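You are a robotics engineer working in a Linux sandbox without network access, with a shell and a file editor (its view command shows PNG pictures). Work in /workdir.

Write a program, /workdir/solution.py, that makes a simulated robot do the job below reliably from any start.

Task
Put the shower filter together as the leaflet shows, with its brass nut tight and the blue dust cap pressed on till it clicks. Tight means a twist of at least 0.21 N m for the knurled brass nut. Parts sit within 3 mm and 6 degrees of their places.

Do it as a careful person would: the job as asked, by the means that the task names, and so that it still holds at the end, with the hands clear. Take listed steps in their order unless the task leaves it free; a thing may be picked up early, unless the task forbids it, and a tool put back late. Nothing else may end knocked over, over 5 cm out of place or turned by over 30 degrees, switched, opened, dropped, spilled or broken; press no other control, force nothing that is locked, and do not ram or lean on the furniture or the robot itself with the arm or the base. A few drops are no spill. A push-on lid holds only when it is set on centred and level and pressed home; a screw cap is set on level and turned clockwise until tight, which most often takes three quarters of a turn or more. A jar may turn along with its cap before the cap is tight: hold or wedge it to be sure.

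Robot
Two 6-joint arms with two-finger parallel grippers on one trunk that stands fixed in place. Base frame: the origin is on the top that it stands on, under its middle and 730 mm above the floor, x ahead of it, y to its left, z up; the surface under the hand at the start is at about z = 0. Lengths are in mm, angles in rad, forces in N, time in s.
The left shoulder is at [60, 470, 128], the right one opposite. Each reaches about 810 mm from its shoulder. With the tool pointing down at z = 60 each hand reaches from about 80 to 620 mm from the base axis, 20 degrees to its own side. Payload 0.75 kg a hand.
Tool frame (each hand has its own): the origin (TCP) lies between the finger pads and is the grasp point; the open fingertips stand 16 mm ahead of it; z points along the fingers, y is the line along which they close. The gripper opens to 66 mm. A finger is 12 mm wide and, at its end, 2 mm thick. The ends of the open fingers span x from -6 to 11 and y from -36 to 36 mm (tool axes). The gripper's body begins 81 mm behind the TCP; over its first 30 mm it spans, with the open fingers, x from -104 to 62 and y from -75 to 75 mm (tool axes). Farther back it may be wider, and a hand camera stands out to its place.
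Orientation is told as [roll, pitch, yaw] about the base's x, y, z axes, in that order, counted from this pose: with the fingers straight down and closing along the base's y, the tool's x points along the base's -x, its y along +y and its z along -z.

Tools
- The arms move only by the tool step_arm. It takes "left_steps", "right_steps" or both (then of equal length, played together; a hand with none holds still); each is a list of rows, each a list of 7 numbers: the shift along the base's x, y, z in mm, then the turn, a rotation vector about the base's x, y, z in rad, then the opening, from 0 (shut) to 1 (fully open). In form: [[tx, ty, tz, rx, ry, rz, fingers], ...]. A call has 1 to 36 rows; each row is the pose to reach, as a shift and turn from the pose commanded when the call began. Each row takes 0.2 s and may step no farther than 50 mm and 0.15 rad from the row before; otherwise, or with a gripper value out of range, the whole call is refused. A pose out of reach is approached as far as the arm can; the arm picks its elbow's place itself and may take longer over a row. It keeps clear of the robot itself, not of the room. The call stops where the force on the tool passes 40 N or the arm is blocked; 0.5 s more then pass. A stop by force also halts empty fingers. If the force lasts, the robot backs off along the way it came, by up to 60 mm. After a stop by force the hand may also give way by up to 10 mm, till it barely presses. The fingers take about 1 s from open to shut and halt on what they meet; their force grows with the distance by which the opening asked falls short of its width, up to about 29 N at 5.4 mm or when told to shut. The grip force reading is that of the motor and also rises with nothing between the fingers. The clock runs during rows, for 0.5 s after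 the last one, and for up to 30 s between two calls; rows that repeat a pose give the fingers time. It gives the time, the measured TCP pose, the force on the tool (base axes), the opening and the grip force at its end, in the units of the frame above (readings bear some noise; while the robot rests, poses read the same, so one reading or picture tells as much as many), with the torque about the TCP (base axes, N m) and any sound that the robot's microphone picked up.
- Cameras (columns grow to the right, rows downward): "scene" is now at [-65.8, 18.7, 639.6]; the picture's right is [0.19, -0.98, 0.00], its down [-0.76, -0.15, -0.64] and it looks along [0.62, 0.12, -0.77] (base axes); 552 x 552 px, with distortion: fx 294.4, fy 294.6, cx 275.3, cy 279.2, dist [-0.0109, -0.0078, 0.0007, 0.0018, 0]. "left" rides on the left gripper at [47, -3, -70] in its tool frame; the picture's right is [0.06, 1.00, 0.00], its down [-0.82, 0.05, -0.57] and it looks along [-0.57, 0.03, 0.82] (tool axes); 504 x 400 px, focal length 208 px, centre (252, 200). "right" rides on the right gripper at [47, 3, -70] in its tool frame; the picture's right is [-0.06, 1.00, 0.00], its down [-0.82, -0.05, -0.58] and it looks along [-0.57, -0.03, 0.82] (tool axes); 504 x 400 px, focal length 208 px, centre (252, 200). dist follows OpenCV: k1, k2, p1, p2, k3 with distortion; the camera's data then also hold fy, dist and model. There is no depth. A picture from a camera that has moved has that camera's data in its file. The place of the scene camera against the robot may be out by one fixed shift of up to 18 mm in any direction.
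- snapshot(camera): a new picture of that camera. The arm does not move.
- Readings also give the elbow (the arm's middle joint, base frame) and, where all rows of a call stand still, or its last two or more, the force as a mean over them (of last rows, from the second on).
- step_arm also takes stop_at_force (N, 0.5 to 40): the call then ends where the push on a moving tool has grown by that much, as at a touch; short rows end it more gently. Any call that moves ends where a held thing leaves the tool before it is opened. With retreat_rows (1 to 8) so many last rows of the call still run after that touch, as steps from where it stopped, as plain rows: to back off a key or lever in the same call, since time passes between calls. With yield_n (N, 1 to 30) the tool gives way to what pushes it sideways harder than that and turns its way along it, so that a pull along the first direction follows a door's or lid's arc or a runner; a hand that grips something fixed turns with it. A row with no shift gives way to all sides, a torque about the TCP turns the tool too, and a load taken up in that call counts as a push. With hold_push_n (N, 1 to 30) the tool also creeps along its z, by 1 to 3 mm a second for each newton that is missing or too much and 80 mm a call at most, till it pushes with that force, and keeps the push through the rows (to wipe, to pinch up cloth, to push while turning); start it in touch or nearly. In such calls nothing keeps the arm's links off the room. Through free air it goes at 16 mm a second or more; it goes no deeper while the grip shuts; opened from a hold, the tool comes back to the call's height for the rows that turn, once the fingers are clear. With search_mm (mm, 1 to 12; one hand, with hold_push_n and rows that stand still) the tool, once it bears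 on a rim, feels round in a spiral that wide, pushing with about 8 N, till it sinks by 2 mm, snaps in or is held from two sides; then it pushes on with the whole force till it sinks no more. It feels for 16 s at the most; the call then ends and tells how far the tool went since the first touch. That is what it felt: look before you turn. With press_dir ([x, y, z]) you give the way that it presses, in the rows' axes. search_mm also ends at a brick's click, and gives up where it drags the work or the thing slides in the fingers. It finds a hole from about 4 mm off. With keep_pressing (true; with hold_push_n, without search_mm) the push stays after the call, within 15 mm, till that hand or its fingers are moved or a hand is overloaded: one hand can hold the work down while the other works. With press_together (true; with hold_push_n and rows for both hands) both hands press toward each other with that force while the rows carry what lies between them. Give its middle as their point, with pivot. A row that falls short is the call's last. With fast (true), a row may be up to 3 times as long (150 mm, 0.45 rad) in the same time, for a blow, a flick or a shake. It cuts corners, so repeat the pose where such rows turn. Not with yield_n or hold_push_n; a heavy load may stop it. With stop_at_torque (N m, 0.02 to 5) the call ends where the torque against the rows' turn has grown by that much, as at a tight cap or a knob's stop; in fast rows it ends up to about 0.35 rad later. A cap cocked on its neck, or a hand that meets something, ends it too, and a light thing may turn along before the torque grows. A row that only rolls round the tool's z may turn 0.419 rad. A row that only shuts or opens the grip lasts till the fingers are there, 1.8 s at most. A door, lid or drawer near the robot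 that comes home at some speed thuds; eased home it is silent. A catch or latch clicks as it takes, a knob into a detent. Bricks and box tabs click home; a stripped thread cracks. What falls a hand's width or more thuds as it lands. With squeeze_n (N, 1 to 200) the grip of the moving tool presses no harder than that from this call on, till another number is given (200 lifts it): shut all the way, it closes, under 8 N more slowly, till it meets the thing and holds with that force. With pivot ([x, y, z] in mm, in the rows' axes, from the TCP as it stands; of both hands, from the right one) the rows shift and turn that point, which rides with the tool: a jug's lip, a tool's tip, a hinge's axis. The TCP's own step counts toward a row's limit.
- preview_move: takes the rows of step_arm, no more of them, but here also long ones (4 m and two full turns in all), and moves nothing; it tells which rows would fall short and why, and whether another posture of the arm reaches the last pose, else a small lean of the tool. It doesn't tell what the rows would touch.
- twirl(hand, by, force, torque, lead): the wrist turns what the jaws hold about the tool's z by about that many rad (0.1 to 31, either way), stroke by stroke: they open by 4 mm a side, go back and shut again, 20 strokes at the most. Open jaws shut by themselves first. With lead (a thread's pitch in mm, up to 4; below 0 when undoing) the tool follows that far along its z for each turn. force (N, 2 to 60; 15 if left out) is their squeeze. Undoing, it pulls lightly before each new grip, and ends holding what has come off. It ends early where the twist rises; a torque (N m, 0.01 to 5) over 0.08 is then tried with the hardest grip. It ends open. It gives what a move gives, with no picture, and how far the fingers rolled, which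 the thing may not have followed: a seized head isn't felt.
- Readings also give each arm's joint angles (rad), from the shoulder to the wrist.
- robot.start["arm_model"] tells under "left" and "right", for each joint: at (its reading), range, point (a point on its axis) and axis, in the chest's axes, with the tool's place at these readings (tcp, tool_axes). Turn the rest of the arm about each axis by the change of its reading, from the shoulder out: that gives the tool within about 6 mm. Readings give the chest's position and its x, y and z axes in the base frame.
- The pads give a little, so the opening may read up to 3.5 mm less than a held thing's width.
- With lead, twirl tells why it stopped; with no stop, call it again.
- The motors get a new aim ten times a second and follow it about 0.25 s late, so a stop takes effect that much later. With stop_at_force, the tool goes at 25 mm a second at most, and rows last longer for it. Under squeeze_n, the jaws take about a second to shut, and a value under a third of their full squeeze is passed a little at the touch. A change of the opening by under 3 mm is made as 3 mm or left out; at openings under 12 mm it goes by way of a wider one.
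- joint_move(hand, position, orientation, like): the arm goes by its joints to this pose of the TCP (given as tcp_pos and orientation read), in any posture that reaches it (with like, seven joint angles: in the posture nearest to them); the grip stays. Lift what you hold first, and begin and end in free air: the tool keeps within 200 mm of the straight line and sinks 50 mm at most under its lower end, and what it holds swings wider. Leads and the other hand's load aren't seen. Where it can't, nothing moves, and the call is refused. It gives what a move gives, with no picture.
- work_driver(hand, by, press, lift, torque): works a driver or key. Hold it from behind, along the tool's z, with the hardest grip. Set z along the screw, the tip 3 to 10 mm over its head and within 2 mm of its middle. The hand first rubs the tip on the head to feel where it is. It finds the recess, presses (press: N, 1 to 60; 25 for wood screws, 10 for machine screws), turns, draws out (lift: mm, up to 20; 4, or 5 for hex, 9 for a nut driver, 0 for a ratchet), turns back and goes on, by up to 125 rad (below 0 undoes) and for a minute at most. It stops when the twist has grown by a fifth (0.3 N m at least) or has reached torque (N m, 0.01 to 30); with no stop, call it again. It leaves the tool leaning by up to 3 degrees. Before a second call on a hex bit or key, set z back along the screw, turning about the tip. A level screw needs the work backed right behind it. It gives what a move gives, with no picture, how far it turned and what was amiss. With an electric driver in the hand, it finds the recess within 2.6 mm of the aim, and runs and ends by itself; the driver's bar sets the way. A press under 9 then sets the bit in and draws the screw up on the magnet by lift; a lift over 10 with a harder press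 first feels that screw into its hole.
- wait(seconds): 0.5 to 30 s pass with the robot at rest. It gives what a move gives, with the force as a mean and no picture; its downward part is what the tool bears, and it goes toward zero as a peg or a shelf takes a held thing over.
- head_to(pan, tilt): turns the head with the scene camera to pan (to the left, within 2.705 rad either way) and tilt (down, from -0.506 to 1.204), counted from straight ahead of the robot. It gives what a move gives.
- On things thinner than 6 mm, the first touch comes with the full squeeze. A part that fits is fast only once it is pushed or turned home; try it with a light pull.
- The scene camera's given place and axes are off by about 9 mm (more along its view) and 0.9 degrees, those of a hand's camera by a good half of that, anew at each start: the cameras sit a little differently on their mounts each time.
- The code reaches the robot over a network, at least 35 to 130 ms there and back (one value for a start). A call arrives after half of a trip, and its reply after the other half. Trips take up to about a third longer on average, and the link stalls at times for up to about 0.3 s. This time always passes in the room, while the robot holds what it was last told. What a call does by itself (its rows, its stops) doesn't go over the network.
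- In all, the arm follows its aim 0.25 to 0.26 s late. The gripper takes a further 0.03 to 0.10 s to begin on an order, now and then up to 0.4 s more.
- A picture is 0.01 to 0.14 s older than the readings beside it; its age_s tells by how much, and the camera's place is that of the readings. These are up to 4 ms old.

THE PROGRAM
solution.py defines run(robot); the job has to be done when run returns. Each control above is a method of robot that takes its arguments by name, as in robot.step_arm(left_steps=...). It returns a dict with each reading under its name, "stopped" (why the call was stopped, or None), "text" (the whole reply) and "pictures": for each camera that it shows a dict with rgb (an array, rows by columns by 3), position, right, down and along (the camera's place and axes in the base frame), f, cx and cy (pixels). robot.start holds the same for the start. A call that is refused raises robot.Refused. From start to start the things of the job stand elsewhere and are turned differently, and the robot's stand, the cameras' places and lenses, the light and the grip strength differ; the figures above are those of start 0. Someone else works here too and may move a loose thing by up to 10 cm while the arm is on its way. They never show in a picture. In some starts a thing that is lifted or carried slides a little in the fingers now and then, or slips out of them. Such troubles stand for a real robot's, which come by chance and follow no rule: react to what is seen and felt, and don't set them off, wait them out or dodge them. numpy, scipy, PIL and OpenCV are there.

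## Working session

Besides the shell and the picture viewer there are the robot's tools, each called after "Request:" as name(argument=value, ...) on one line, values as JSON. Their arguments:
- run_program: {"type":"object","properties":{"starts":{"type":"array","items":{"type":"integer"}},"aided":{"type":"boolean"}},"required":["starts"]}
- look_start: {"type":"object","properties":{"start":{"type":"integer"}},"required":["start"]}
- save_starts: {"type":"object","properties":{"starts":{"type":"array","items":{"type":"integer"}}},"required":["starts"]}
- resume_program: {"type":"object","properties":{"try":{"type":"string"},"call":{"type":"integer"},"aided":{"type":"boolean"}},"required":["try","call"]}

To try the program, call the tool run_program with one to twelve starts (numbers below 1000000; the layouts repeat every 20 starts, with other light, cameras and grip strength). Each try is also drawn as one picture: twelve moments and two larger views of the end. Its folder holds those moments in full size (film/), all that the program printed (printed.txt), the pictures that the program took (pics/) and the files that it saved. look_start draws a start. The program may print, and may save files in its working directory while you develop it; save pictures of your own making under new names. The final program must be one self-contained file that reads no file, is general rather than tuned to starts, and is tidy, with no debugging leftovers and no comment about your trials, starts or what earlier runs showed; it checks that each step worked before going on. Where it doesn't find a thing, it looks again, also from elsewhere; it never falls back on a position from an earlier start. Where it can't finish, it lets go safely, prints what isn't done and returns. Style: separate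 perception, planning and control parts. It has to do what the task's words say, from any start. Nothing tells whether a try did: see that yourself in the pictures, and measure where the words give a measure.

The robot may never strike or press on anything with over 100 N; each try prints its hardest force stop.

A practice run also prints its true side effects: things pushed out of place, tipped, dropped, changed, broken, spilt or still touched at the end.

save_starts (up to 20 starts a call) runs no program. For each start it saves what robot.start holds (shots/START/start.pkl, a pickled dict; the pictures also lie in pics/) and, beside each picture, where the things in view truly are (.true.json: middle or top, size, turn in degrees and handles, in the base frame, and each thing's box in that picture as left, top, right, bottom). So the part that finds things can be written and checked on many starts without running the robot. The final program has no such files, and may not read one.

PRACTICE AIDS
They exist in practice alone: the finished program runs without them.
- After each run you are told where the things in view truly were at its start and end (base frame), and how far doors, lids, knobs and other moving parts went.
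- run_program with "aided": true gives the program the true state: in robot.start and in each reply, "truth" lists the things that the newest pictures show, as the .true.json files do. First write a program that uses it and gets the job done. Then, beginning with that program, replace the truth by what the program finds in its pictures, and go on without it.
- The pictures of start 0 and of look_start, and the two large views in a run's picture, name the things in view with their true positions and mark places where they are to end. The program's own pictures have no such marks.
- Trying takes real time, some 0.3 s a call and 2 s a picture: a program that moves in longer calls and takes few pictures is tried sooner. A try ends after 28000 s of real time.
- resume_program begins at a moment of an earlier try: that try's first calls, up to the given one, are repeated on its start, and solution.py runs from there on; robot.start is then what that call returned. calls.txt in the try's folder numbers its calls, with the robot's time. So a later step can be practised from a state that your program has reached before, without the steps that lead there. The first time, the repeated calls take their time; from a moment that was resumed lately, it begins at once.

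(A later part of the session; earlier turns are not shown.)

```bash
cd /workdir; cat src/e_*.py
```

```text
# ----------------------------------------------------------------------------------------
# Planning
# ----------------------------------------------------------------------------------------

PAD = np.array([2.5, 0.0, 11.0])        # the spot of the finger pads that is set on a part's axis
TIP = np.array([3.0, 0.0, 16.0])        # the middle of the shut fingers' end
TIP_CORNER = np.array([7.5, 0.0, 15.0])  # the spot of a leaning finger that touches first
HOVER = 45.0                            # height above a grip from which the hand looks and comes down
ENTRY = POST_HEIGHT + 14                # height of a part's underside when it is brought over the post
NUT_GRIP, NUT_GAP = 20.0, 42.0          # the TCP's height above the nut's underside, and the open gap round it
AZIMUTHS = np.arange(24) * np.pi / 12

# Angles between the tool and a part's axis that are tried on a standing, a lying and an upended part.
UPRIGHT_LEANS = np.radians([0, 12, 22, 32, 44, -15, -32])
LYING_LEANS = np.radians([42, 50, 58, 90, -42, -50, -90])
UPENDED_LEANS = np.radians([132, -137])

SHOULDER_SOLIDS = Solid(88, -128, 40), Solid(108, -128, -30)
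ARM_SOLIDS = [(2, np.eye(4), Solid(42, 0, 300)), (6, np.eye(4), Solid(36, -215, -105)),
              (6, np.eye(4), Solid(28, -105, -50, 75)), (6, pose_of(-70 * X), Solid(36, -135, -93, 24)),
              (6, pose_of(45 * X), Solid(18, -90, -58)), (6, np.eye(4), Solid(15, -50, 16, 50))]


def hand_points(gap):
    """Points on the hand, in the tool's frame, each with the room it needs: rows of x, y, z, room."""
    tips = np.array([(8, 0, 15), (-1, 0, 16.5), (8, 2.5, 14), (-1, 2.5, 15)])
    roots = np.array([(25, 7, -54), (-27, 7, -54), (25, 30, -50), (-27, 30, -50)])
    share = np.array([0, 0.1, 0.2, 0.35, 0.5, 0.75, 1])[:, None, None]
    finger = (tips + share * (roots - tips)).reshape(-1, 3) + gap / 2 * Y
    finger = np.c_[finger, 0.05 * (16.5 - finger[:, 2])]
    rail = box_corners((-18, 0, 18), np.linspace(-69, 69, 11), [-87], [10])
    mount = np.r_[box_corners([-98], (-16, 0, 16), (-103, -120), [10]),
                  box_corners((-80, -62, -44), (-16, 0, 16), [-112], [10])]
    camera = np.array([(50, 0, -75, 19), (34, 0, -86, 10)])
    return np.r_[finger, finger * [1, -1, 1, 1], rail, mount, camera]


def without_tips(points):
    return points[points[:, 2] < -5]


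def part_points(shape, pose):
    """Points on a part at that pose, in the form of hand_points."""
    body = shape.solids[0]
    heights = np.linspace(0, shape.height, int(shape.height / 20) + 2)
    rings = [body.ring(14, scale, 0, np.full(14, z)) for z in heights for scale in (1, 0.5)[:1 + (z == 0)]]
    points = place(pose, np.concatenate(rings + [np.zeros((1, 3))]))
    return np.c_[points, np.zeros(len(points))]


def leaning(point, lean, spot):
    """The tool with that spot of it at the point; a positive lean dips the camera's side."""
    return pose_of(point, -lean * Y) @ TOOL_DOWN @ pose_of(-spot)


def spun(pose, angles):
    """The pose turned about its own z by these angles, counted from where its y is level."""
    return pose @ turned(Z, np.arctan2(pose[2, 1], pose[2, 0]) + angles)


def open_gap(shape):
    return min(FULL_GAP, 2 * shape.radius + 16)


def grip_options(shape, pose):
    """The leans, and the heights on the part from best to worst, at which it may be gripped."""
    deepest = min(shape.height - 5, 14)
    if pose[2, 2] > 0.7:
        return UPRIGHT_LEANS, shape.height - np.arange(deepest, -1, -1.5)
    if pose[2, 2] > -0.7:
        return LYING_LEANS, np.array([max(shape.height / 2, shape.height - 30)])
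    return UPENDED_LEANS, np.arange(min(deepest, shape.height / 2), 0, -1.5)


@dataclass
class Pick:
    """A way to take a part: the hand, the part's frame, and the tool's pose in that frame."""
    side: str
    frame: np.ndarray
    grip: np.ndarray
    cost: float

    @property
    def tool(self):
        return self.frame @ self.grip

    def adjust(self, shape, pose):
        """Follows the part to a newly seen pose; tells whether that differed only a little."""
        frames = np.concatenate([spun(end, np.radians(np.arange(360))) for end in shape.ends(pose)])
        frame = frames[(frames * self.frame)[:, :3, :3].sum((1, 2)).argmax()]
        change, self.frame = motion_between(self.frame @ shape.middle, frame @ shape.middle), frame
        return length(change[:3]) < 9 and length(change[3:]) < 0.2


class Planner:
    """Chooses grips, viewpoints and routes that the arms reach and that touch nothing."""

    def __init__(self, world):
        self.world, self.tried = world, []

    # Room

    def obstacles(self, side, ignore, drops):
        """(inverse pose, solid or shape, extra room) for everything that the arm must miss."""
        world, other = self.world, other_side(side)
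        found = [(np.eye(4), HEAD_POST, 5)]
        found += [(pose, solid, 5) for pose in world.shoulders.values() for solid in SHOULDER_SOLIDS]
        if other not in ignore:
            links = world.links_at(other, world.joints(other))
            found += [(shifted(links[link] @ pose, -drop * Z), solid, 0)
                      for link, pose, solid in ARM_SOLIDS for drop in drops]
        for name in world.located - {*ignore, world.held[side]}:
            room = 10 if name == LEAFLET else 0 if name in world.studied else 12
            found.append((world.pose(name), SHAPES[name], room))
        return [(inverse(pose), solid, room) for pose, solid, room in found]

    def clearance(self, side, joints, points, ignore=(), drops=(0,)):
        """Least free room round hand and forearm at each row of joint angles; negative: a clash.

        The other arm counts as if lowered by each of the drops.
        """
        links = self.world.links_at(side, joints)
        spots = np.concatenate([place(links[6], points[:, :3]), place(links[6], np.outer([-140, -170, -200], Z)),
                                place(links[2], np.outer([0, 80, 150, 200, 250], Z))], -2)
        room = np.r_[points[:, 3], np.full(8, 42.0)]
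        least = (spots[..., 2] - room).min(-1)
        for back, solid, extra in self.obstacles(side, ignore, drops):
            near = solid.distance(place(back, spots[..., ::6, :])).min(-1) < 120
            if near.any():
                free = (solid.distance(place(back, spots[near])) - room).min(-1) - extra
                least[near] = np.minimum(least[near], free)
        return least

    def hand(self, side, gap=None):
        """The hand's points with what it holds, at the given or the present opening."""
        world, name = self.world, self.world.held[side]
        points = hand_points(world.gaps[side] if gap is None else gap)
        return np.r_[points, part_points(SHAPES[name], world.belief.values[name])] if name else points

    def strain(self, side, tools, points, lifts=(0,), least=1.2, ignore=()):
        """Cost of having the tool at each pose and at these lifts above it; infinite if it can't.

        The other arm is taken to be out of the way by then.
        """
        cost = np.zeros(len(tools))
        for lift in lifts:
            left = np.flatnonzero(np.isfinite(cost))
            joints = self.world.joints_at(side, shifted(tools[left], lift * Z))
            room = joint_room(joints)
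            free = np.full(len(left), -99.0)
            free[room > 0] = self.clearance(side, joints[room > 0], points, [*ignore, *SIDES])
            posture = (0.12 * abs(joints[:, 3]) + 0.05 * abs(joints[:, 5]) + 2 * np.clip(0.3 - room, 0, 1)
                       + 0.08 * np.clip(least + 3 + min(lift / 4, 5) - free, 0, 8))
            cost[left] = np.where(free >= least, np.maximum(cost[left], posture), np.inf)
        return cost

    # Taking and placing

    def picks(self, name, pose):
        """The best pick for each hand and lean that has one, the cheapest first."""
        shape, found = SHAPES[name], []
        points = hand_points(open_gap(shape))
        for end in shape.ends(pose):
            if shape.two_ended and end[2, 2] < -0.7:
                continue
            frames, (leans, heights) = spun(end, AZIMUTHS), grip_options(shape, end)
            for side, lean in itertools.product(SIDES, leans):
                grips = leaning(np.outer(heights, Z), lean, PAD)
                tools = frames[None] @ grips[:, None]
                roll = abs(tools[..., 2, 1])
                sound = (tools[..., 2, 2] < -0.6) & (roll < (0.55 if abs(end[2, 2]) > 0.7 else 0.2))
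                cost = np.full(sound.shape, np.inf)
                cost[sound] = self.strain(side, tools[sound], points, (0, HOVER / 2, HOVER), ignore=[name])
                cost += 0.6 * np.linspace(0, 1, len(heights))[:, None] + 0.5 * roll + 0.7 * abs(lean)
                for tried in self.tried:
                    cost += (length((tools - tried)[..., :3, 3]) < 20) & ((tools * tried)[..., :3, :3].sum((2, 3)) > 2.8)
                height, azimuth = np.unravel_index(cost.argmin(), cost.shape)
                if np.isfinite(cost.min()):
                    found.append(Pick(side, frames[azimuth], grips[height], cost.min()))
        return sorted(found, key=lambda pick: pick.cost)

    def seating(self, name, side, grip):
        """The best turn of the part on the post for that grip, as its pose at the seat, and the cost."""
        shape, seat = SHAPES[name], SEATS[name]
        frames = self.world.pose(BASE) @ pose_of(seat * Z) @ turned(Z, AZIMUTHS)
        if grip[2, 2] > -0.5:
            return frames[0], np.inf
        lifts = np.linspace(ENTRY - seat, max(0, POST_HEIGHT - seat - shape.height - 50), 4)
        points = hand_points(open_gap(shape))
        cost = self.strain(side, frames @ grip, points, lifts, -1.5, [name, *self.world.stack])
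        return frames[cost.argmin()], cost.min()

    def release_height(self, name, side, frame):
        """How low the hand can bring the held part before the post gets in its way."""
        world, heights = self.world, np.arange(SEATS[name], POST_HEIGHT, 3)[::-1]
        tools = shifted(world.on_post(frame, 0), np.outer(heights, Z)) @ inverse(world.belief.values[name])
        points = without_tips(hand_points(open_gap(SHAPES[name])))
        free = np.isfinite(self.strain(side, tools, points, least=2, ignore=world.stack))
        return heights[max(np.cumprod(free).sum() - 1, 0)]

    def direct(self, name, pose):
        """The best pick from which the same hand can put the part on the post, or None."""
        best, least = None, np.inf
        for pick in self.picks(name, pose):
            if pick.cost < least:
                cost = pick.cost + self.seating(name, pick.side, pick.grip)[1]
                best, least = (pick, cost) if cost < least else (best, least)
        return best

    def resting_places(self, name, side, grip):
        """Free places where the hand can set the part down, standing if the grip allows; best first."""
        world, shape = self.world, SHAPES[name]
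        rests = [np.eye(4), *(pose_of(shape.radius * Z, np.pi / 2 * way) @ inverse(shape.middle) for way in (Y, -Y))]
        rest = rests[0] if grip[2, 2] < -0.6 else min(rests[1:], key=lambda rest: (rest @ grip)[2, 2])
        points, width = hand_points(open_gap(shape)), max(shape.radius, shape.height / 2)
        rest = shifted(rest, max(1.5 - min(place(rest @ grip, points[:, :3])[:, 2] - points[:, 3]), 0) * Z)
        spots = box_corners(np.arange(120, 460, 30), np.arange(-420, 421, 30), [0])
        outside = np.array([world.nearest_step(spot)[0] for spot in spots])
        spots[outside < 0, 2] = BOARD_HEIGHT
        free = abs(outside) > width + 15
        for other in world.located - {name, *BOARDS}:
            free &= SHAPES[other].distance(place(inverse(world.pose(other)), spots + 10 * Z)) > width + 50
        poses = (pose_of(spots[free])[:, None] @ turned(Z, AZIMUTHS[::2]) @ rest).reshape(-1, 4, 4)
        poses = poses[RANDOM.permutation(len(poses))[:600]]
        cost = self.strain(side, poses @ grip, points, (0, HOVER), 0.5, [name])
        cost += 0.002 * length(poses[:, :3, 3] - world.centre(BASE))
        return poses[cost.argsort()[:np.isfinite(cost).sum()]]

    def relay(self, name, side, grip):
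        """A resting place from which a new grip takes the part on to the post, or None."""
        return next((pose for pose in self.resting_places(name, side, grip)[:12] if self.direct(name, pose)), None)

    def resting_place(self, name, side):
        """Where to set the held part down: for a new grip if that can be, else anywhere free."""
        grip = self.world.grip(name)
        for pose in (self.relay(name, side, grip), *self.resting_places(name, side, grip)[:1]):
            if pose is not None:
                return pose
        raise Trouble(f"there is no place to set the {name} down")

    def allows(self, name, pick):
        """Whether the pick is still clear of everything."""
        points = hand_points(open_gap(SHAPES[name]))
        return np.isfinite(self.strain(pick.side, pick.tool[None], points, (0, HOVER / 2), -1.5, [name])[0])

    def pick(self, name):
        """How to take the part, or None: straight to the post if that can be, and rather not as tried before."""
        pose = self.world.pose(name)
        detours = (pick for pick in self.picks(name, pose)[:6] if self.relay(name, pick.side, pick.grip) is not None)
        pick = self.direct(name, pose) or next(detours, None)
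        if pick:
            self.tried.append(pick.tool)
        return pick

    # Work on the stack; these poses are in the base's frame

    def holding(self, side):
        """The tool's pose and opening with both fingertips on the base's plate."""
        along_edge = [(30 * -X, skew, 58) for skew in (0, -0.12, 0.12, -0.22, 0.22)]
        on_corner = [(np.array([-31, -31, 0]), np.pi / 4 + skew, 12) for skew in (0, -0.3, 0.3, -0.55, 0.55)]
        options = []
        for rank, (spot, skew, gap) in enumerate(along_edge + on_corner):
            leans = np.array([0.87, 0.8, 0.93])
            tools = (turned(Z, np.arange(4) * np.pi / 2)[:, None] @ pose_of(spot + PLATE_HEIGHT * Z, skew * Z)
                     @ np.array([leaning(0 * Z, lean, TIP_CORNER) for lean in leans])).reshape(-1, 4, 4)
            cost = self.strain(side, self.world.pose(BASE) @ tools, without_tips(hand_points(gap)), (0, 15, 30))
            cost += np.tile(4 * abs(leans - leans[0]), 4) + 0.12 * rank
            options.append((cost.min(), tools[cost.argmin()], gap))
        return self.cheapest(options, "hold the base")

    def turning(self):
        """The hand that best stands upright over the nut."""
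        tools = self.world.pose(BASE) @ pose_of((SEATS[NUT] + NUT_GRIP) * Z) @ turned(Z, AZIMUTHS) @ TOOL_DOWN
        points = without_tips(hand_points(NUT_GAP))
        options = [(self.strain(side, tools, points, (0, 12)).min(), side) for side in SIDES]
        return self.cheapest(options, "stand over the nut")[0]

    def stroke(self, side):
        """The widest range through which the wrist can roll while it holds the nut."""
        rolls, free = np.linspace(-2.3, 2.3, 47), True
        for height in (SEATS[NUT], NUT_TIGHT_HEIGHT):
            joints = self.world.joints_at(side, self.world.pose(BASE) @ pose_of((height + NUT_GRIP) * Z) @ TOOL_DOWN)
            postures = np.c_[np.tile(joints[:5], (len(rolls), 1)), rolls]
            free &= self.clearance(side, postures, without_tips(hand_points(NUT_GAP))) > 3
        stretch = max(np.split(rolls[free], np.flatnonzero(np.diff(np.flatnonzero(free)) > 1) + 1), key=len)
        if len(stretch) < 8:
            raise Trouble("the wrist has no room to turn the nut")
        return stretch[0], stretch[-1]

    def pressing(self):
        """The hand, and its pose with the shut fingertips on the cap."""
        top, options = (SEATS[CAP] + SHAPES[CAP].height) * Z, []
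        for side, lean in itertools.product(SIDES, (0, 0.15, 0.3, 0.45)):
            tools = turned(Z, AZIMUTHS) @ leaning(top, lean, TIP)
            cost = self.strain(side, self.world.pose(BASE) @ tools, without_tips(hand_points(0)), (0, 20)) + lean
            options.append((cost.min(), side, tools[cost.argmin()]))
        return self.cheapest(options, "press on the cap")

    @staticmethod
    def cheapest(options, purpose):
        cost, *choice = min(options, key=lambda option: option[0])
        if not np.isfinite(cost):
            raise Trouble(f"no hand can {purpose}")
        return choice

    # Looking and getting about

    def viewpoint(self, side, point, distance):
        """A pose of the tool, not far from the present one, from which the camera sees the point; or None."""
        tools = np.concatenate([
            pose_of(point) @ turned(Z, AZIMUTHS) @ leaning(0 * Z, lean, np.array([15, 0, away]))
            for lean in (0, 0.2, 0.4, 0.6) for away in (distance, distance + 40, distance + 90)])
        cost = self.strain(side, tools, self.hand(side, FULL_GAP), least=15)
        cost += 0.006 * length(tools[:, :3, 3] - point) + 0.5 * (1 + tools[:, 2, 2])
        cost += 0.1 * abs(self.world.joints_at(side, tools) - self.world.joints(side)).sum(1)
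        return tools[cost.argmin()] if np.isfinite(cost.min()) else None

    def lookout(self, side):
        """Joint angles from which the camera sees the whole post from aside; or None.

        There the hand and its line of sight stay clear of the other arm, even if that goes down.
        """
        point = self.world.centre(BASE) + 90 * Z
        tools = np.concatenate([
            pose_of(point) @ turned(Z, AZIMUTHS) @ leaning(0 * Z, lean, np.array([-25, 0, away]))
            for lean in (0.3, 0.5, 0.7, 0.9) for away in (130, 160, 200, 250)])
        joints, points = self.world.joints_at(side, tools), self.hand(side, FULL_GAP)
        cost = self.strain(side, tools, points, least=15)
        cost += 0.006 * length(tools[:, :3, 3] - point) + 2 * abs(tools[:, 2, 2] + 0.7)
        cost += np.minimum(abs(joints - self.world.joints(side)).max(1), 0.4)
        able, sight = np.isfinite(cost), [(0, 0, 40, 0), (-10, 0, 70, 0)]
        cost[able] += np.where(self.clearance(side, joints[able], np.r_[points, sight], (), (0, 60, 130)) > 20, 0, np.inf)
        return joints[cost.argmin()] if np.isfinite(cost.min()) else None

    def detours(self, side, joints):
        """Postures above, behind, beside and nearer to the shoulder than the given one."""
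        tool = self.world.links_at(side, joints)[-1]
        home = unit((self.world.shoulders[side] - tool)[:3, 3] * [1, 1, 0])
        shifts = [lift * Z + back * home for lift in (0, 30, 70, 130, 200) for back in (0, 60, 140)]
        shifts += [lift * Z + aside * np.cross(Z, home) for lift in (20, 160) for aside in (-50, 50)]
        shifts += [-back * tool[:3, 2] for back in (40, 100)]
        postures = self.world.joints_at(side, shifted(tool, shifts))
        return postures[joint_room(postures) > -0.05]

    def route(self, side, goal):
        """Waypoints in joint angles from the arm's place to the goal, with as much room as can be had."""
        if not joint_room(goal) > -0.15:
            raise Trouble(f"the {side} arm can't reach its goal")
        for margin in (18, 9, 3):
            waypoints = self.route_with(margin, side, goal)
            if waypoints is not None:
                return waypoints
        raise Blocked(f"the {side} arm has no clear way")

    def route_with(self, margin, side, goal):
        """The shortest route that keeps that margin once it is away from its ends, or None."""
        ends, points = np.array([self.world.joints(side), goal]), self.hand(side)
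        end_room = self.clearance(side, ends, points)
        end_spots = self.world.links_at(side, ends)[-1][:, :3, 3]

        def free(path):
            spots = self.world.links_at(side, path)[-1][:, None, :3, 3]
            needed = (end_room - 1.5 + margin / 120 * length(spots - end_spots)).min(1)
            return self.clearance(side, path, points) >= np.minimum(needed, margin)

        vias = np.concatenate([self.detours(side, joints) for joints in (*ends, self.parking(side))])
        stops = np.r_[ends, vias[free(vias)]]
        spans, proven = length(stops[:, None] - stops) + 0.1, set()
        while True:
            onward, route = dijkstra(spans, indices=1, return_predecessors=True)[1], [0]
            while route[-1] != 1:
                route.append(onward[route[-1]])
                if route[-1] < 0:
                    return None
            for leg in set(itertools.pairwise(route)) - proven:
                first, second = stops[list(leg)]
                if not free(np.linspace(first, second, int(abs(second - first).sum() / 0.06) + 3)).all():
                    spans[leg] = spans[leg[::-1]] = np.inf
                    break
                proven.add(leg)
            else:
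                return stops[route[1:]]

    def way_up(self, side):
        """The lift that takes the hand and its load off the post or the table, and how much of it is in reach."""
        world, tool = self.world, self.world.tool(side)
        points = place(tool, self.hand(side)[:, :3])
        near_post = BASE in world.located and length((tool - world.pose(BASE))[:2, 3]) < 22 + 60 * (tool[2, 3] > 120)
        lifts = np.linspace(0, max((ENTRY + 2 if near_post else HOVER) - points[:, 2].min(), 0), 40)
        room = joint_room(world.joints_at(side, shifted(tool, np.outer(lifts, Z))))
        return lifts[-1], lifts[np.cumprod(room[1:] > np.clip(room[0] - 0.01, -0.18, -0.05)).sum()]

    def parking(self, side):
        """Joint angles at which the arm is out of the other's way and out of the head's view."""
        return joints_for(shifted(TOOL_DOWN, [230, np.sign(self.world.shoulders[side][1, 3]) * 15, 120]))
```

```bash
cd /workdir; cat src/f_*.py src/h_*.py; cat dev/fliprun.py dev/droprun.py dev/devrun.py
```

```text
# ----------------------------------------------------------------------------------------
# Control
# ----------------------------------------------------------------------------------------

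GRIP_FORCE = 20


class Lag:
    """Learns by how much a command has to lead an arm's joints: a linear Kalman filter.

    The unknowns, six of each: the error in the pose that the robot is thought to aim at, and
    each joint's constant sag, its sag under gravity, and the half width of its friction.
    """

    MEAN = np.r_[np.zeros(6), np.array([0, 5, -5, 0, 0, 0, 0, -15, 10, 0, -10, 0, 3, 17, 8, 3, 3, 3]) * 1e-3]
    SIGMA = np.r_[3, 3, 7, 0, 0, 0, np.array([3, 12, 12, 6, 8, 4, 0, 20, 15, 10, 10, 0, 1.5, 5, 4, 1.5, 2, 2]) * 1e-3]
    DRIFT = np.r_[1, 1, 1, 0, 0, 0, np.array([1, 4, 4, 1.5, 3, 2]) * 1e-3]      # of aim and sag, in a long move
    WANDER = np.r_[0.1, 0.1, 0.1, 0, 0, 0, np.full(6, 3e-4)]                    # and in any move

    def __init__(self):
        self.mean, self.covariance = self.MEAN.copy(), np.diag(self.SIGMA ** 2)

    @staticmethod
    def effects(joints, way):
        tool, motions = joint_motions(joints)
        at_tool, at_hand = (adjoint(pose_of(-point)) @ motions for point in place(tool, np.outer([0, -110], Z)))
        return np.hstack([np.linalg.inv(at_tool), np.eye(6), np.diag(-at_hand[2] / 400), np.diag(way)])

    def lead(self, joints, way=np.zeros(6)):
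        return self.effects(joints, way) @ self.mean

    def learn(self, joints, way, miss, travel):
        """Takes in how far moving joints fell short and resting ones crept; returns the correction of the aim."""
        creep = np.clip(1.5 * miss, -0.004, 0.004) * (way == 0) * (abs(miss) > 8e-4)
        self.covariance[:12, :12] += np.diag(self.DRIFT ** 2 * min(travel, 1) + self.WANDER ** 2)
        self.covariance[6:12, 6:12] += np.diag(creep ** 2)
        telling = (way != 0) | (creep != 0)
        miss = np.where(way == 0, creep + miss - np.clip(miss, -0.008, 0.008), miss)[telling]
        effects = self.effects(joints, way)[telling]
        spread = effects @ self.covariance @ effects.T + 0.002 ** 2 * np.eye(len(effects))
        spread *= max(1, miss @ np.linalg.solve(spread, miss) / 60)
        gain = self.covariance @ effects.T @ np.linalg.inv(spread)
        self.mean += gain @ miss
        self.covariance -= gain @ effects @ self.covariance
        error, self.mean[:6] = self.mean[:6].copy(), 0
        return error


class Arm:
    """Moves one arm by joint angles, making up for its sag and for its joints' friction."""

    JITTER = np.array([1.5, 4, 5, 1.5, 1.5, 1.5]) * 1e-3
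    MAX_ROWS = 36

    def __init__(self, robot, world, side):
        self.robot, self.world, self.side = robot, world, side
        self.opening, self.reading, self.lag, self.sounds = 1.0, robot.start, Lag(), ""
        self.aim = shifted(TOOL_DOWN, np.add(robot.start[side + "_tcp_pos"], 4 * Z))

    @property
    def joints(self):
        return self.world.joints(self.side)

    @property
    def tool(self):
        return self.world.tool(self.side)

    def send(self, rows, aim, **options):
        """Runs rows of shifts and turns; raises Trouble if they are cut short or the load is lost."""
        world, side, load = self.world, self.side, self.world.held[self.side]
        steps = [[*map(float, row), self.opening] for row in rows]
        try:
            self.reading = reading = self.robot.step_arm(**{side + "_steps": steps}, **options)
        except self.robot.Refused as refusal:
            raise Trouble(f"the {side} arm refused to move ({refusal})") from refusal
        world.note(reading)
        self.sounds += str(reading.get("heard", ""))
        self.aim = aim
        stop = reading["stopped"] or "out of reach" * ("out of reach" in reading["text"])
        if stop:
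            self.rebase()
        if load and not SHAPES[load].fills(world.gaps[side]):
            world.release(side)
            raise Trouble(f"the {load} slipped out of the {side} hand")
        if stop:
            raise Stopped(f"the {side} arm was stopped ({stop})")

    def rebase(self):
        """The robot has changed its aim by itself: it now lies near the measured pose."""
        self.aim = self.world.shoulders[self.side] @ link_poses(self.joints)[-1]
        self.lag.covariance[:6, :6] += np.diag([5, 5, 9, 0.02, 0.02, 0.02]) ** 2

    def play(self, commands, **options):
        """Commands these joint angles in turn, with rows in between where a step is too long."""
        aims, goals = [], self.world.shoulders[self.side] @ link_poses(np.array(commands))[-1]
        for start, end in itertools.pairwise([self.aim, *goals]):
            motion = motion_between(start, end)
            count = int(max(length(motion[:3]) / 45, length(motion[3:]) / 0.148)) + 1
            aims += list(start @ moved(np.outer(np.arange(1, count + 1) / count, motion)))
        for first in range(0, len(aims), self.MAX_ROWS):
            batch = aims[first:first + self.MAX_ROWS]
            rows = [[*(aim - self.aim)[:3, 3], *turn_of(aim @ inverse(self.aim))] for aim in batch]
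            self.send(rows, batch[-1], **options)

    def follow(self, path, learn=True, **options):
        """Runs through the joint angles, leading each joint by its friction, and ends at ease."""
        start, way, ways = self.joints, np.zeros(6), []
        for step in np.diff([start, *path], axis=0):
            way = np.where(abs(step) > 3e-4, np.sign(step), way)
            ways.append(way)
        stations = [(start, 0.8 * ways[0]), *zip(path, ways), (path[-1], way), (path[-1], 0 * way)]
        self.play([joints + self.lag.lead(joints, way) for joints, way in stations], **options)
        if learn:
            error = self.lag.learn(path[-1], way, path[-1] - self.joints, abs(path[-1] - start).max())
            self.aim = pose_of(self.aim[:3, 3] - error[:3], turn_of(pose_of(turn=-error[3:]) @ self.aim))

    def travel(self, waypoints):
        """Goes through the waypoints, straight in joint angles, easing in and out of each leg."""
        path = []
        for start, end in itertools.pairwise([self.joints, *waypoints]):
            tools = link_poses(np.linspace(start, end, 9))[-1]
            steps = np.array([motion_between(*pair) for pair in itertools.pairwise(tools)])
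            count = int(8 * max(length(steps[:, :3]).max() / 26, length(steps[:, 3:]).max() / 0.1)) + 3
            pace = np.minimum(np.minimum(np.arange(count) + 1, count - np.arange(count)), 2)
            path += list(start + np.outer(np.cumsum(pace) / pace.sum(), end - start))
        self.follow(np.array(path))

    def line(self, tool, step=8.0, learn=True):
        """Goes straight to the pose, by that many mm a row."""
        start = self.tool
        motion = motion_between(start, tool)
        count = int(max(length(motion[:3]) / step, length(motion[3:]) / 0.08)) + 1
        path = self.world.joints_at(self.side, start @ moved(np.outer(np.arange(1, count + 1) / count, motion)))
        if not (joint_room(path) > -0.2).all():
            raise Trouble(f"the {self.side} arm can't reach its goal")
        self.follow(path, learn)

    def dip(self, depth):
        """Lowers the tool by the shoulder alone, so that no other joint's friction sways it."""
        count = int(abs(depth) / 3) + 1
        self.follow(np.linspace(self.joints, dipped(self.joints, depth), count + 1)[1:], learn=False)

    def roll(self, angle, **options):
        """Turns the last joint to that angle."""
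        count = int(abs(angle - self.joints[5]) / 0.14) + 1
        self.follow(np.linspace(self.joints, [*self.joints[:5], angle], count + 1)[1:], learn=False, **options)

    def wring(self, angle, torque):
        """Rolls to that angle, but only until the twist has grown by torque; tells whether it did."""
        try:
            self.roll(angle, stop_at_torque=torque)
        except Stopped:
            if "torque" not in str(self.reading["stopped"]):
                raise
            return True
        return False

    def settle(self, goal, frame=np.eye(4), tolerance=(0.4, 0.4, 1.0, 0.015, 0.015, 0.04)):
        """Brings a frame that rides on the tool to the goal, with as few joints as will do."""
        weights = 1 / np.array(tolerance)
        subsets = np.array(list(itertools.product([0, 1], repeat=6))[1:])
        for attempt in range(7):
            error = motion_between(goal, self.tool @ frame) * weights
            if error @ error < (1.5 if attempt < 3 else 3):
                break
            flange, motions = joint_motions(self.joints + self.world.belief.values[self.side, "joints"])
            effects = weights[:, None] * (adjoint(inverse(flange @ frame)) @ motions) * subsets[:, None]
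            pulls = error @ effects
            steps = -np.linalg.solve(effects.swapaxes(1, 2) @ effects + np.eye(6) / 0.05 ** 2, pulls[..., None])[..., 0]
            cost = (pulls * steps).sum(1) + ((effects * self.JITTER) ** 2).sum((1, 2))
            step = steps[cost.argmin()]
            self.follow([self.joints + step * min(1, 0.06 / abs(step).max())])

    def grip(self, gap, force=GRIP_FORCE):
        """Opens or shuts the fingers."""
        self.opening = gap / FULL_GAP
        self.send(np.zeros((2, 6)), self.aim, squeeze_n=force)

    def press(self, force, keep=False):
        """Pushes down on what the fingertips touch; with keep, until the arm next moves.

        The shoulder gives most, so a push along its arc is one that doesn't shove sideways.
        """
        before, after = (link_poses(dipped(self.joints, depth))[-1][:3, 3] for depth in (0, 1))
        self.send(np.zeros((12, 6)), self.aim, hold_push_n=force, press_dir=unit(after - before).tolist(),
                  keep_pressing=keep)
        self.rebase()

    @property
    def twist(self):
        """The torque, in N m, against a clockwise turn of the tool that points down."""
        return self.reading[self.side + "_torque"][2]


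def run(robot):
    job = Job(robot)
    try:
        job.run()
    except MISHAPS as trouble:
        print(f"Gave up: {trouble}. Not done: {'; '.join(title for title, _ in job.steps)}.")
    try:
        job.persist(job.stand_clear)
    except MISHAPS as trouble:
        print(f"The hands are not clear: {trouble}.")

np.set_printoptions(precision=1, suppress=True, linewidth=200)
import functools as _ft, traceback as _tb, time as _tm
_LINES=[];_T=[];_M=[]
def _say(robot,*a):
    _LINES.append(f"[{robot.calls}] "+' '.join(str(x) for x in a))
def _instrument(robot):
    init=Trouble.__init__
    def tinit(self,*a):
        init(self,*a); _say(robot,'TROUBLE',*a); _T.append(f'{robot.calls}:'+(str(a[0])[4:64] if a[0] not in _M else '"')); _M[:]=a
    Trouble.__init__=tinit
    def logged(name):
        f=getattr(Sight,name)
        def g(self,*a,**k):
            if getattr(self,'_in',0): return f(self,*a,**k)
            before=_zl.compress(_dump(self.world),1); self._in=1
            try: r=f(self,*a,**k)
            finally: self._in=0
            robot.sights.setdefault(robot.calls,[]).append((self.camera,name,a,k,r,before,_zl.compress(_dump(self.world),1)))
            return r
        setattr(Sight,name,g)
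    for name in ('review','find','find_on_post'): logged(name)
    def wrap(cls,name,after=None,keep=False):
        f=getattr(cls,name)
        def g(self,*a,**k):
            if keep: robot.keep(f"{name}_{'_'.join(str(x).split()[-1 if x in (NUT,CAP,TOP,SLEEVE) else 0] for x in a if isinstance(x,str))}_{robot.calls}",self)
            _say(robot,'>',name,*[x for x in a if isinstance(x,(str,float))])
            r=f(self,*a,**k)
            if after: _say(robot,'  ',name,*after(self,r,*a))
            return r
        g.__name__=name; g.__qualname__=f.__qualname__
        setattr(cls,name,g)
    D=np.array([1,1,1,57.3,57.3,57.3])
    wrap(Job,'mount',keep=True); wrap(Job,'tighten',keep=True); wrap(Job,'press_cap',keep=True)
    wrap(Job,'fetch',lambda j,r,n:(r,j.world.gaps[r],'lean',round(np.degrees(np.arccos(-j.world.grip(n)[2,2]))),'grip',j.world.grip(n)[:3,3]))
    wrap(Job,'thread',keep=True); wrap(Job,'set_down'); wrap(Job,'align',lambda j,r,n,e,f,h,g:(len(e),g[:2],motion_between(j.world.on_post(f,h),j.world.pose(n))*D)); wrap(Job,'enter',lambda j,r,n,*a:(j.world.from_post(n),)); wrap(Job,'hold_base'); wrap(Rig,'study',lambda j,r,*a:(r,))
    wrap(Job,'seated',lambda j,r,n,s:(n,r,j.world.from_post(n)-SEATS[n]*Z))
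    wrap(Job,'pull_nut',lambda j,r,s:(r,))
    wrap(Job,'grip_nut',lambda j,r,s,a:(a,round(r,1),j.world.gaps[s],j.arms[s].reading[s+'_grasp_force']))
    wrap(Planner,'release_height',lambda p,r,n,*a:(round(r-SEATS[n]),))
    roll=Arm.roll
    def rl(self,*a,**k):
        try: roll(self,*a,**k)
        finally:
            if not self.opening: _LINES[-1]+=f' {self.twist:.2f}'+'!'*bool(self.reading['stopped'])
    Arm.roll=rl
    loosen=World.loosen
    def lo(self,name,sigma):
        if sigma is SHOVED or sigma is SLID: _say(robot,'   slack',name)
        loosen(self,name,sigma)
    World.loosen=lo
    press=Arm.press
    def pr(self,force,keep=False):
        press(self,force,keep); _say(robot,'   press',force,self.reading[self.side+'_force'],self.sounds)
    Arm.press=pr
_run=run
def _go(robot,body):
    _instrument(robot); t=_tm.process_time()
    try: body()
    except Exception:
        _LINES.append(_tb.format_exc()); print(_tb.format_exc()[-600:])
    finally:
        last=[r for n,k,r in robot.log if r and 'time' in r][-1]
        print(*_T,'cpu',round(_tm.process_time()-t))
        open('trace.txt','w').write('\n'.join(_LINES)); robot.save()
def run(robot):
    robot=_Rec(robot)
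    _go(robot,lambda:_run(robot))

_TN={SIEVE:'sieve disc',TOP:'chrome filter top',NUT:'knurled brass nut',CAP:'blue dust cap'}
_RES=[];_LEFT={}
class _Flip(Job):
    def thread(job,name,side,frame):
        robot,w,rng=job.robot,job.world,RANDOM
        job.reach(side,w.on_post(frame,ENTRY)@w.grip(name)); job.look(side)
        t=[t['tilt'] for n,k,r in robot.log[-2:] if r and n!='note' for t in r.get('truth',[]) if t['name']==_TN[name]]
        _RES.append(f"{name.split()[-1][:3]}{_LEFT.get(name,'')}>{t[-1] if t else '?'}"); _say(robot,'RESULT',_RES[-1])
        pl=job.planner; grip=w.grip(name)
        spots=pl.resting_places(name,side,grip)[:,:3,3]
        spots=spots[(spots[:,0]>200)&(spots[:,0]<400)&(abs(spots[:,1])<380)]
        tools=np.array([pose_of(s+rng.uniform(60,110)*Z)@turned(Z,rng.uniform(0,6.3))@turned(Y,rng.choice([-1,1])*rng.uniform(1.1,2.2))@grip for s in spots[rng.integers(len(spots),size=400)]])
        cost=pl.strain(side,tools,pl.hand(side,66),(0,40),8)+3*(1-np.clip(-(tools@inverse(grip))[:,2,2]+.7,0,1))
        job.reach(side,tools[cost.argmin()])
        _say(robot,'DROP',name,w.centre(name)); w.release(side); job.arms[side].grip(open_gap(SHAPES[name])); job.rise(side)
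        job.robot.wait(seconds=1)
    def seated(job,*a): return True
    def fetch(job,name):
        w=job.world; side=Job.fetch(job,name)
        _LEFT[name]=_LEFT.get(name,'')+'/%d'%np.degrees(np.arccos((w.tool(side)@inverse(w.grip(name)))[2,2])); return side
def _flips(robot):
    job=_Flip(robot); job.persist(job.survey); dead=set()
    try:
      for name in [NUT,SIEVE,CAP,NUT,SIEVE,TOP]*2+[NUT,SIEVE,CAP]:
        if name in dead: continue
        _LEFT.pop(name,None)
        try: job.persist(partial(job.mount,name))
        except MISHAPS: dead.add(name); _RES.append(name.split()[-1][:3]+'DEAD'); job.persist(job.stand_clear)
    finally: print(*_RES)
def run(robot):
    robot=_Rec(robot)
    _go(robot,lambda:_flips(robot))

np.set_printoptions(precision=1, suppress=True, linewidth=200)
import functools as _ft, traceback as _tb, time as _tm
_LINES=[];_T=[];_M=[]
def _say(robot,*a):
    _LINES.append(f"[{robot.calls}] "+' '.join(str(x) for x in a))
def _instrument(robot):
    init=Trouble.__init__
    def tinit(self,*a):
        init(self,*a); _say(robot,'TROUBLE',*a); _T.append(f'{robot.calls}:'+(str(a[0])[4:64] if a[0] not in _M else '"')); _M[:]=a
    Trouble.__init__=tinit
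    def logged(name):
        f=getattr(Sight,name)
        def g(self,*a,**k):
            if getattr(self,'_in',0): return f(self,*a,**k)
            before=_zl.compress(_dump(self.world),1); self._in=1
            try: r=f(self,*a,**k)
            finally: self._in=0
            robot.sights.setdefault(robot.calls,[]).append((self.camera,name,a,k,r,before,_zl.compress(_dump(self.world),1)))
            return r
        setattr(Sight,name,g)
    for name in ('review','find','find_on_post'): logged(name)
    def wrap(cls,name,after=None,keep=False):
        f=getattr(cls,name)
        def g(self,*a,**k):
            if keep: robot.keep(f"{name}_{'_'.join(str(x).split()[-1 if x in (NUT,CAP,TOP,SLEEVE) else 0] for x in a if isinstance(x,str))}_{robot.calls}",self)
            _say(robot,'>',name,*[x for x in a if isinstance(x,(str,float))])
            r=f(self,*a,**k)
            if after: _say(robot,'  ',name,*after(self,r,*a))
            return r
        g.__name__=name; g.__qualname__=f.__qualname__
        setattr(cls,name,g)
    D=np.array([1,1,1,57.3,57.3,57.3])
    wrap(Job,'mount',keep=True); wrap(Job,'tighten',keep=True); wrap(Job,'press_cap',keep=True)
    wrap(Job,'fetch',lambda j,r,n:(r,j.world.gaps[r],'lean',round(np.degrees(np.arccos(-j.world.grip(n)[2,2]))),'grip',j.world.grip(n)[:3,3]))
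    wrap(Job,'thread',keep=True); wrap(Job,'set_down'); wrap(Job,'align',lambda j,r,n,e,f,h,g:(len(e),g[:2],motion_between(j.world.on_post(f,h),j.world.pose(n))*D)); wrap(Job,'enter',lambda j,r,n,*a:(j.world.from_post(n),)); wrap(Job,'hold_base'); wrap(Rig,'study',lambda j,r,*a:(r,))
    wrap(Job,'seated',lambda j,r,n,s:(n,r,j.world.from_post(n)-SEATS[n]*Z))
    wrap(Job,'pull_nut',lambda j,r,s:(r,))
    wrap(Job,'grip_nut',lambda j,r,s,a:(a,round(r,1),j.world.gaps[s],j.arms[s].reading[s+'_grasp_force']))
    wrap(Planner,'release_height',lambda p,r,n,*a:(round(r-SEATS[n]),))
    roll=Arm.roll
    def rl(self,*a,**k):
        try: roll(self,*a,**k)
        finally:
            if not self.opening: _LINES[-1]+=f' {self.twist:.2f}'+'!'*bool(self.reading['stopped'])
    Arm.roll=rl
    loosen=World.loosen
    def lo(self,name,sigma):
        if sigma is SHOVED or sigma is SLID: _say(robot,'   slack',name)
        loosen(self,name,sigma)
    World.loosen=lo
    press=Arm.press
    def pr(self,force,keep=False):
        press(self,force,keep); _say(robot,'   press',force,self.reading[self.side+'_force'],self.sounds)
    Arm.press=pr
_run=run
def _go(robot,body):
    _instrument(robot); t=_tm.process_time()
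    try: body()
    except Exception:
        _LINES.append(_tb.format_exc()); print(_tb.format_exc()[-600:])
    finally:
        last=[r for n,k,r in robot.log if r and 'time' in r][-1]
        print(*_T,'cpu',round(_tm.process_time()-t))
        open('trace.txt','w').write('\n'.join(_LINES)); robot.save()
def run(robot):
    robot=_Rec(robot)
    _go(robot,lambda:_run(robot))

# practice only: lets parts go on purpose in mid-carry
_DROP_P=0.5
_inst0=_instrument
def _instrument(robot):
    _inst0(robot)
    rng=np.random.default_rng(int(abs(sum(robot.start['left_tcp_pos']))*10+robot.start['pictures']['scene']['f']*100)); done=set(); travel=Arm.travel
    def tr(self,waypoints):
        name=self.world.held[self.side]
        if name and name not in done:
            done.add(name)
            if rng.random()<_DROP_P:
                follow=self.follow
                def part(path):
                    del self.follow
                    n=int(rng.uniform(.15,.95)*len(path))+1
                    self.play([q+self.lag.lead(q) for q in path[:n]])
                    _say(robot,'DROP',name,self.world.centre(name))
                    self.opening=min(1,(self.world.gaps[self.side]+9)/66)
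                    self.robot.step_arm(**{self.side+'_steps':[[0,0,0,0,0,0,self.opening]]*2})
                    self.opening=0.0
                    self.send(np.zeros((3,6)),self.aim)
                self.follow=part
        return travel(self,waypoints)
    Arm.travel=tr

np.set_printoptions(precision=1, suppress=True, linewidth=200)
import functools as _ft, traceback as _tb, time as _tm
_LINES=[];_T=[];_M=[]
def _say(robot,*a):
    _LINES.append(f"[{robot.calls}] "+' '.join(str(x) for x in a))
def _instrument(robot):
    init=Trouble.__init__
    def tinit(self,*a):
        init(self,*a); _say(robot,'TROUBLE',*a); _T.append(f'{robot.calls}:'+(str(a[0])[4:64] if a[0] not in _M else '"')); _M[:]=a
    Trouble.__init__=tinit
    def logged(name):
        f=getattr(Sight,name)
        def g(self,*a,**k):
            if getattr(self,'_in',0): return f(self,*a,**k)
            before=_zl.compress(_dump(self.world),1); self._in=1
            try: r=f(self,*a,**k)
            finally: self._in=0
            robot.sights.setdefault(robot.calls,[]).append((self.camera,name,a,k,r,before,_zl.compress(_dump(self.world),1)))
            return r
        setattr(Sight,name,g)
    for name in ('review','find','find_on_post'): logged(name)
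    def wrap(cls,name,after=None,keep=False):
        f=getattr(cls,name)
        def g(self,*a,**k):
            if keep: robot.keep(f"{name}_{'_'.join(str(x).split()[-1 if x in (NUT,CAP,TOP,SLEEVE) else 0] for x in a if isinstance(x,str))}_{robot.calls}",self)
            _say(robot,'>',name,*[x for x in a if isinstance(x,(str,float))])
            r=f(self,*a,**k)
            if after: _say(robot,'  ',name,*after(self,r,*a))
            return r
        g.__name__=name; g.__qualname__=f.__qualname__
        setattr(cls,name,g)
    D=np.array([1,1,1,57.3,57.3,57.3])
    wrap(Job,'mount',keep=True); wrap(Job,'tighten',keep=True); wrap(Job,'press_cap',keep=True)
    wrap(Job,'fetch',lambda j,r,n:(r,j.world.gaps[r],'lean',round(np.degrees(np.arccos(-j.world.grip(n)[2,2]))),'grip',j.world.grip(n)[:3,3]))
    wrap(Job,'thread',keep=True); wrap(Job,'set_down'); wrap(Job,'align',lambda j,r,n,e,f,h,g:(len(e),g[:2],motion_between(j.world.on_post(f,h),j.world.pose(n))*D)); wrap(Job,'enter',lambda j,r,n,*a:(j.world.from_post(n),)); wrap(Job,'hold_base'); wrap(Rig,'study',lambda j,r,*a:(r,))
    wrap(Job,'seated',lambda j,r,n,s:(n,r,j.world.from_post(n)-SEATS[n]*Z))
    wrap(Job,'pull_nut',lambda j,r,s:(r,))
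    wrap(Job,'grip_nut',lambda j,r,s,a:(a,round(r,1),j.world.gaps[s],j.arms[s].reading[s+'_grasp_force']))
    wrap(Planner,'release_height',lambda p,r,n,*a:(round(r-SEATS[n]),))
    roll=Arm.roll
    def rl(self,*a,**k):
        try: roll(self,*a,**k)
        finally:
            if not self.opening: _LINES[-1]+=f' {self.twist:.2f}'+'!'*bool(self.reading['stopped'])
    Arm.roll=rl
    loosen=World.loosen
    def lo(self,name,sigma):
        if sigma is SHOVED or sigma is SLID: _say(robot,'   slack',name)
        loosen(self,name,sigma)
    World.loosen=lo
    press=Arm.press
    def pr(self,force,keep=False):
        press(self,force,keep); _say(robot,'   press',force,self.reading[self.side+'_force'],self.sounds)
    Arm.press=pr
_run=run
def _go(robot,body):
    _instrument(robot); t=_tm.process_time()
    try: body()
    except Exception:
        _LINES.append(_tb.format_exc()); print(_tb.format_exc()[-600:])
    finally:
        last=[r for n,k,r in robot.log if r and 'time' in r][-1]
        print(*_T,'cpu',round(_tm.process_time()-t))
        open('trace.txt','w').write('\n'.join(_LINES)); robot.save()
def run(robot):
    robot=_Rec(robot)
    _go(robot,lambda:_run(robot))
```

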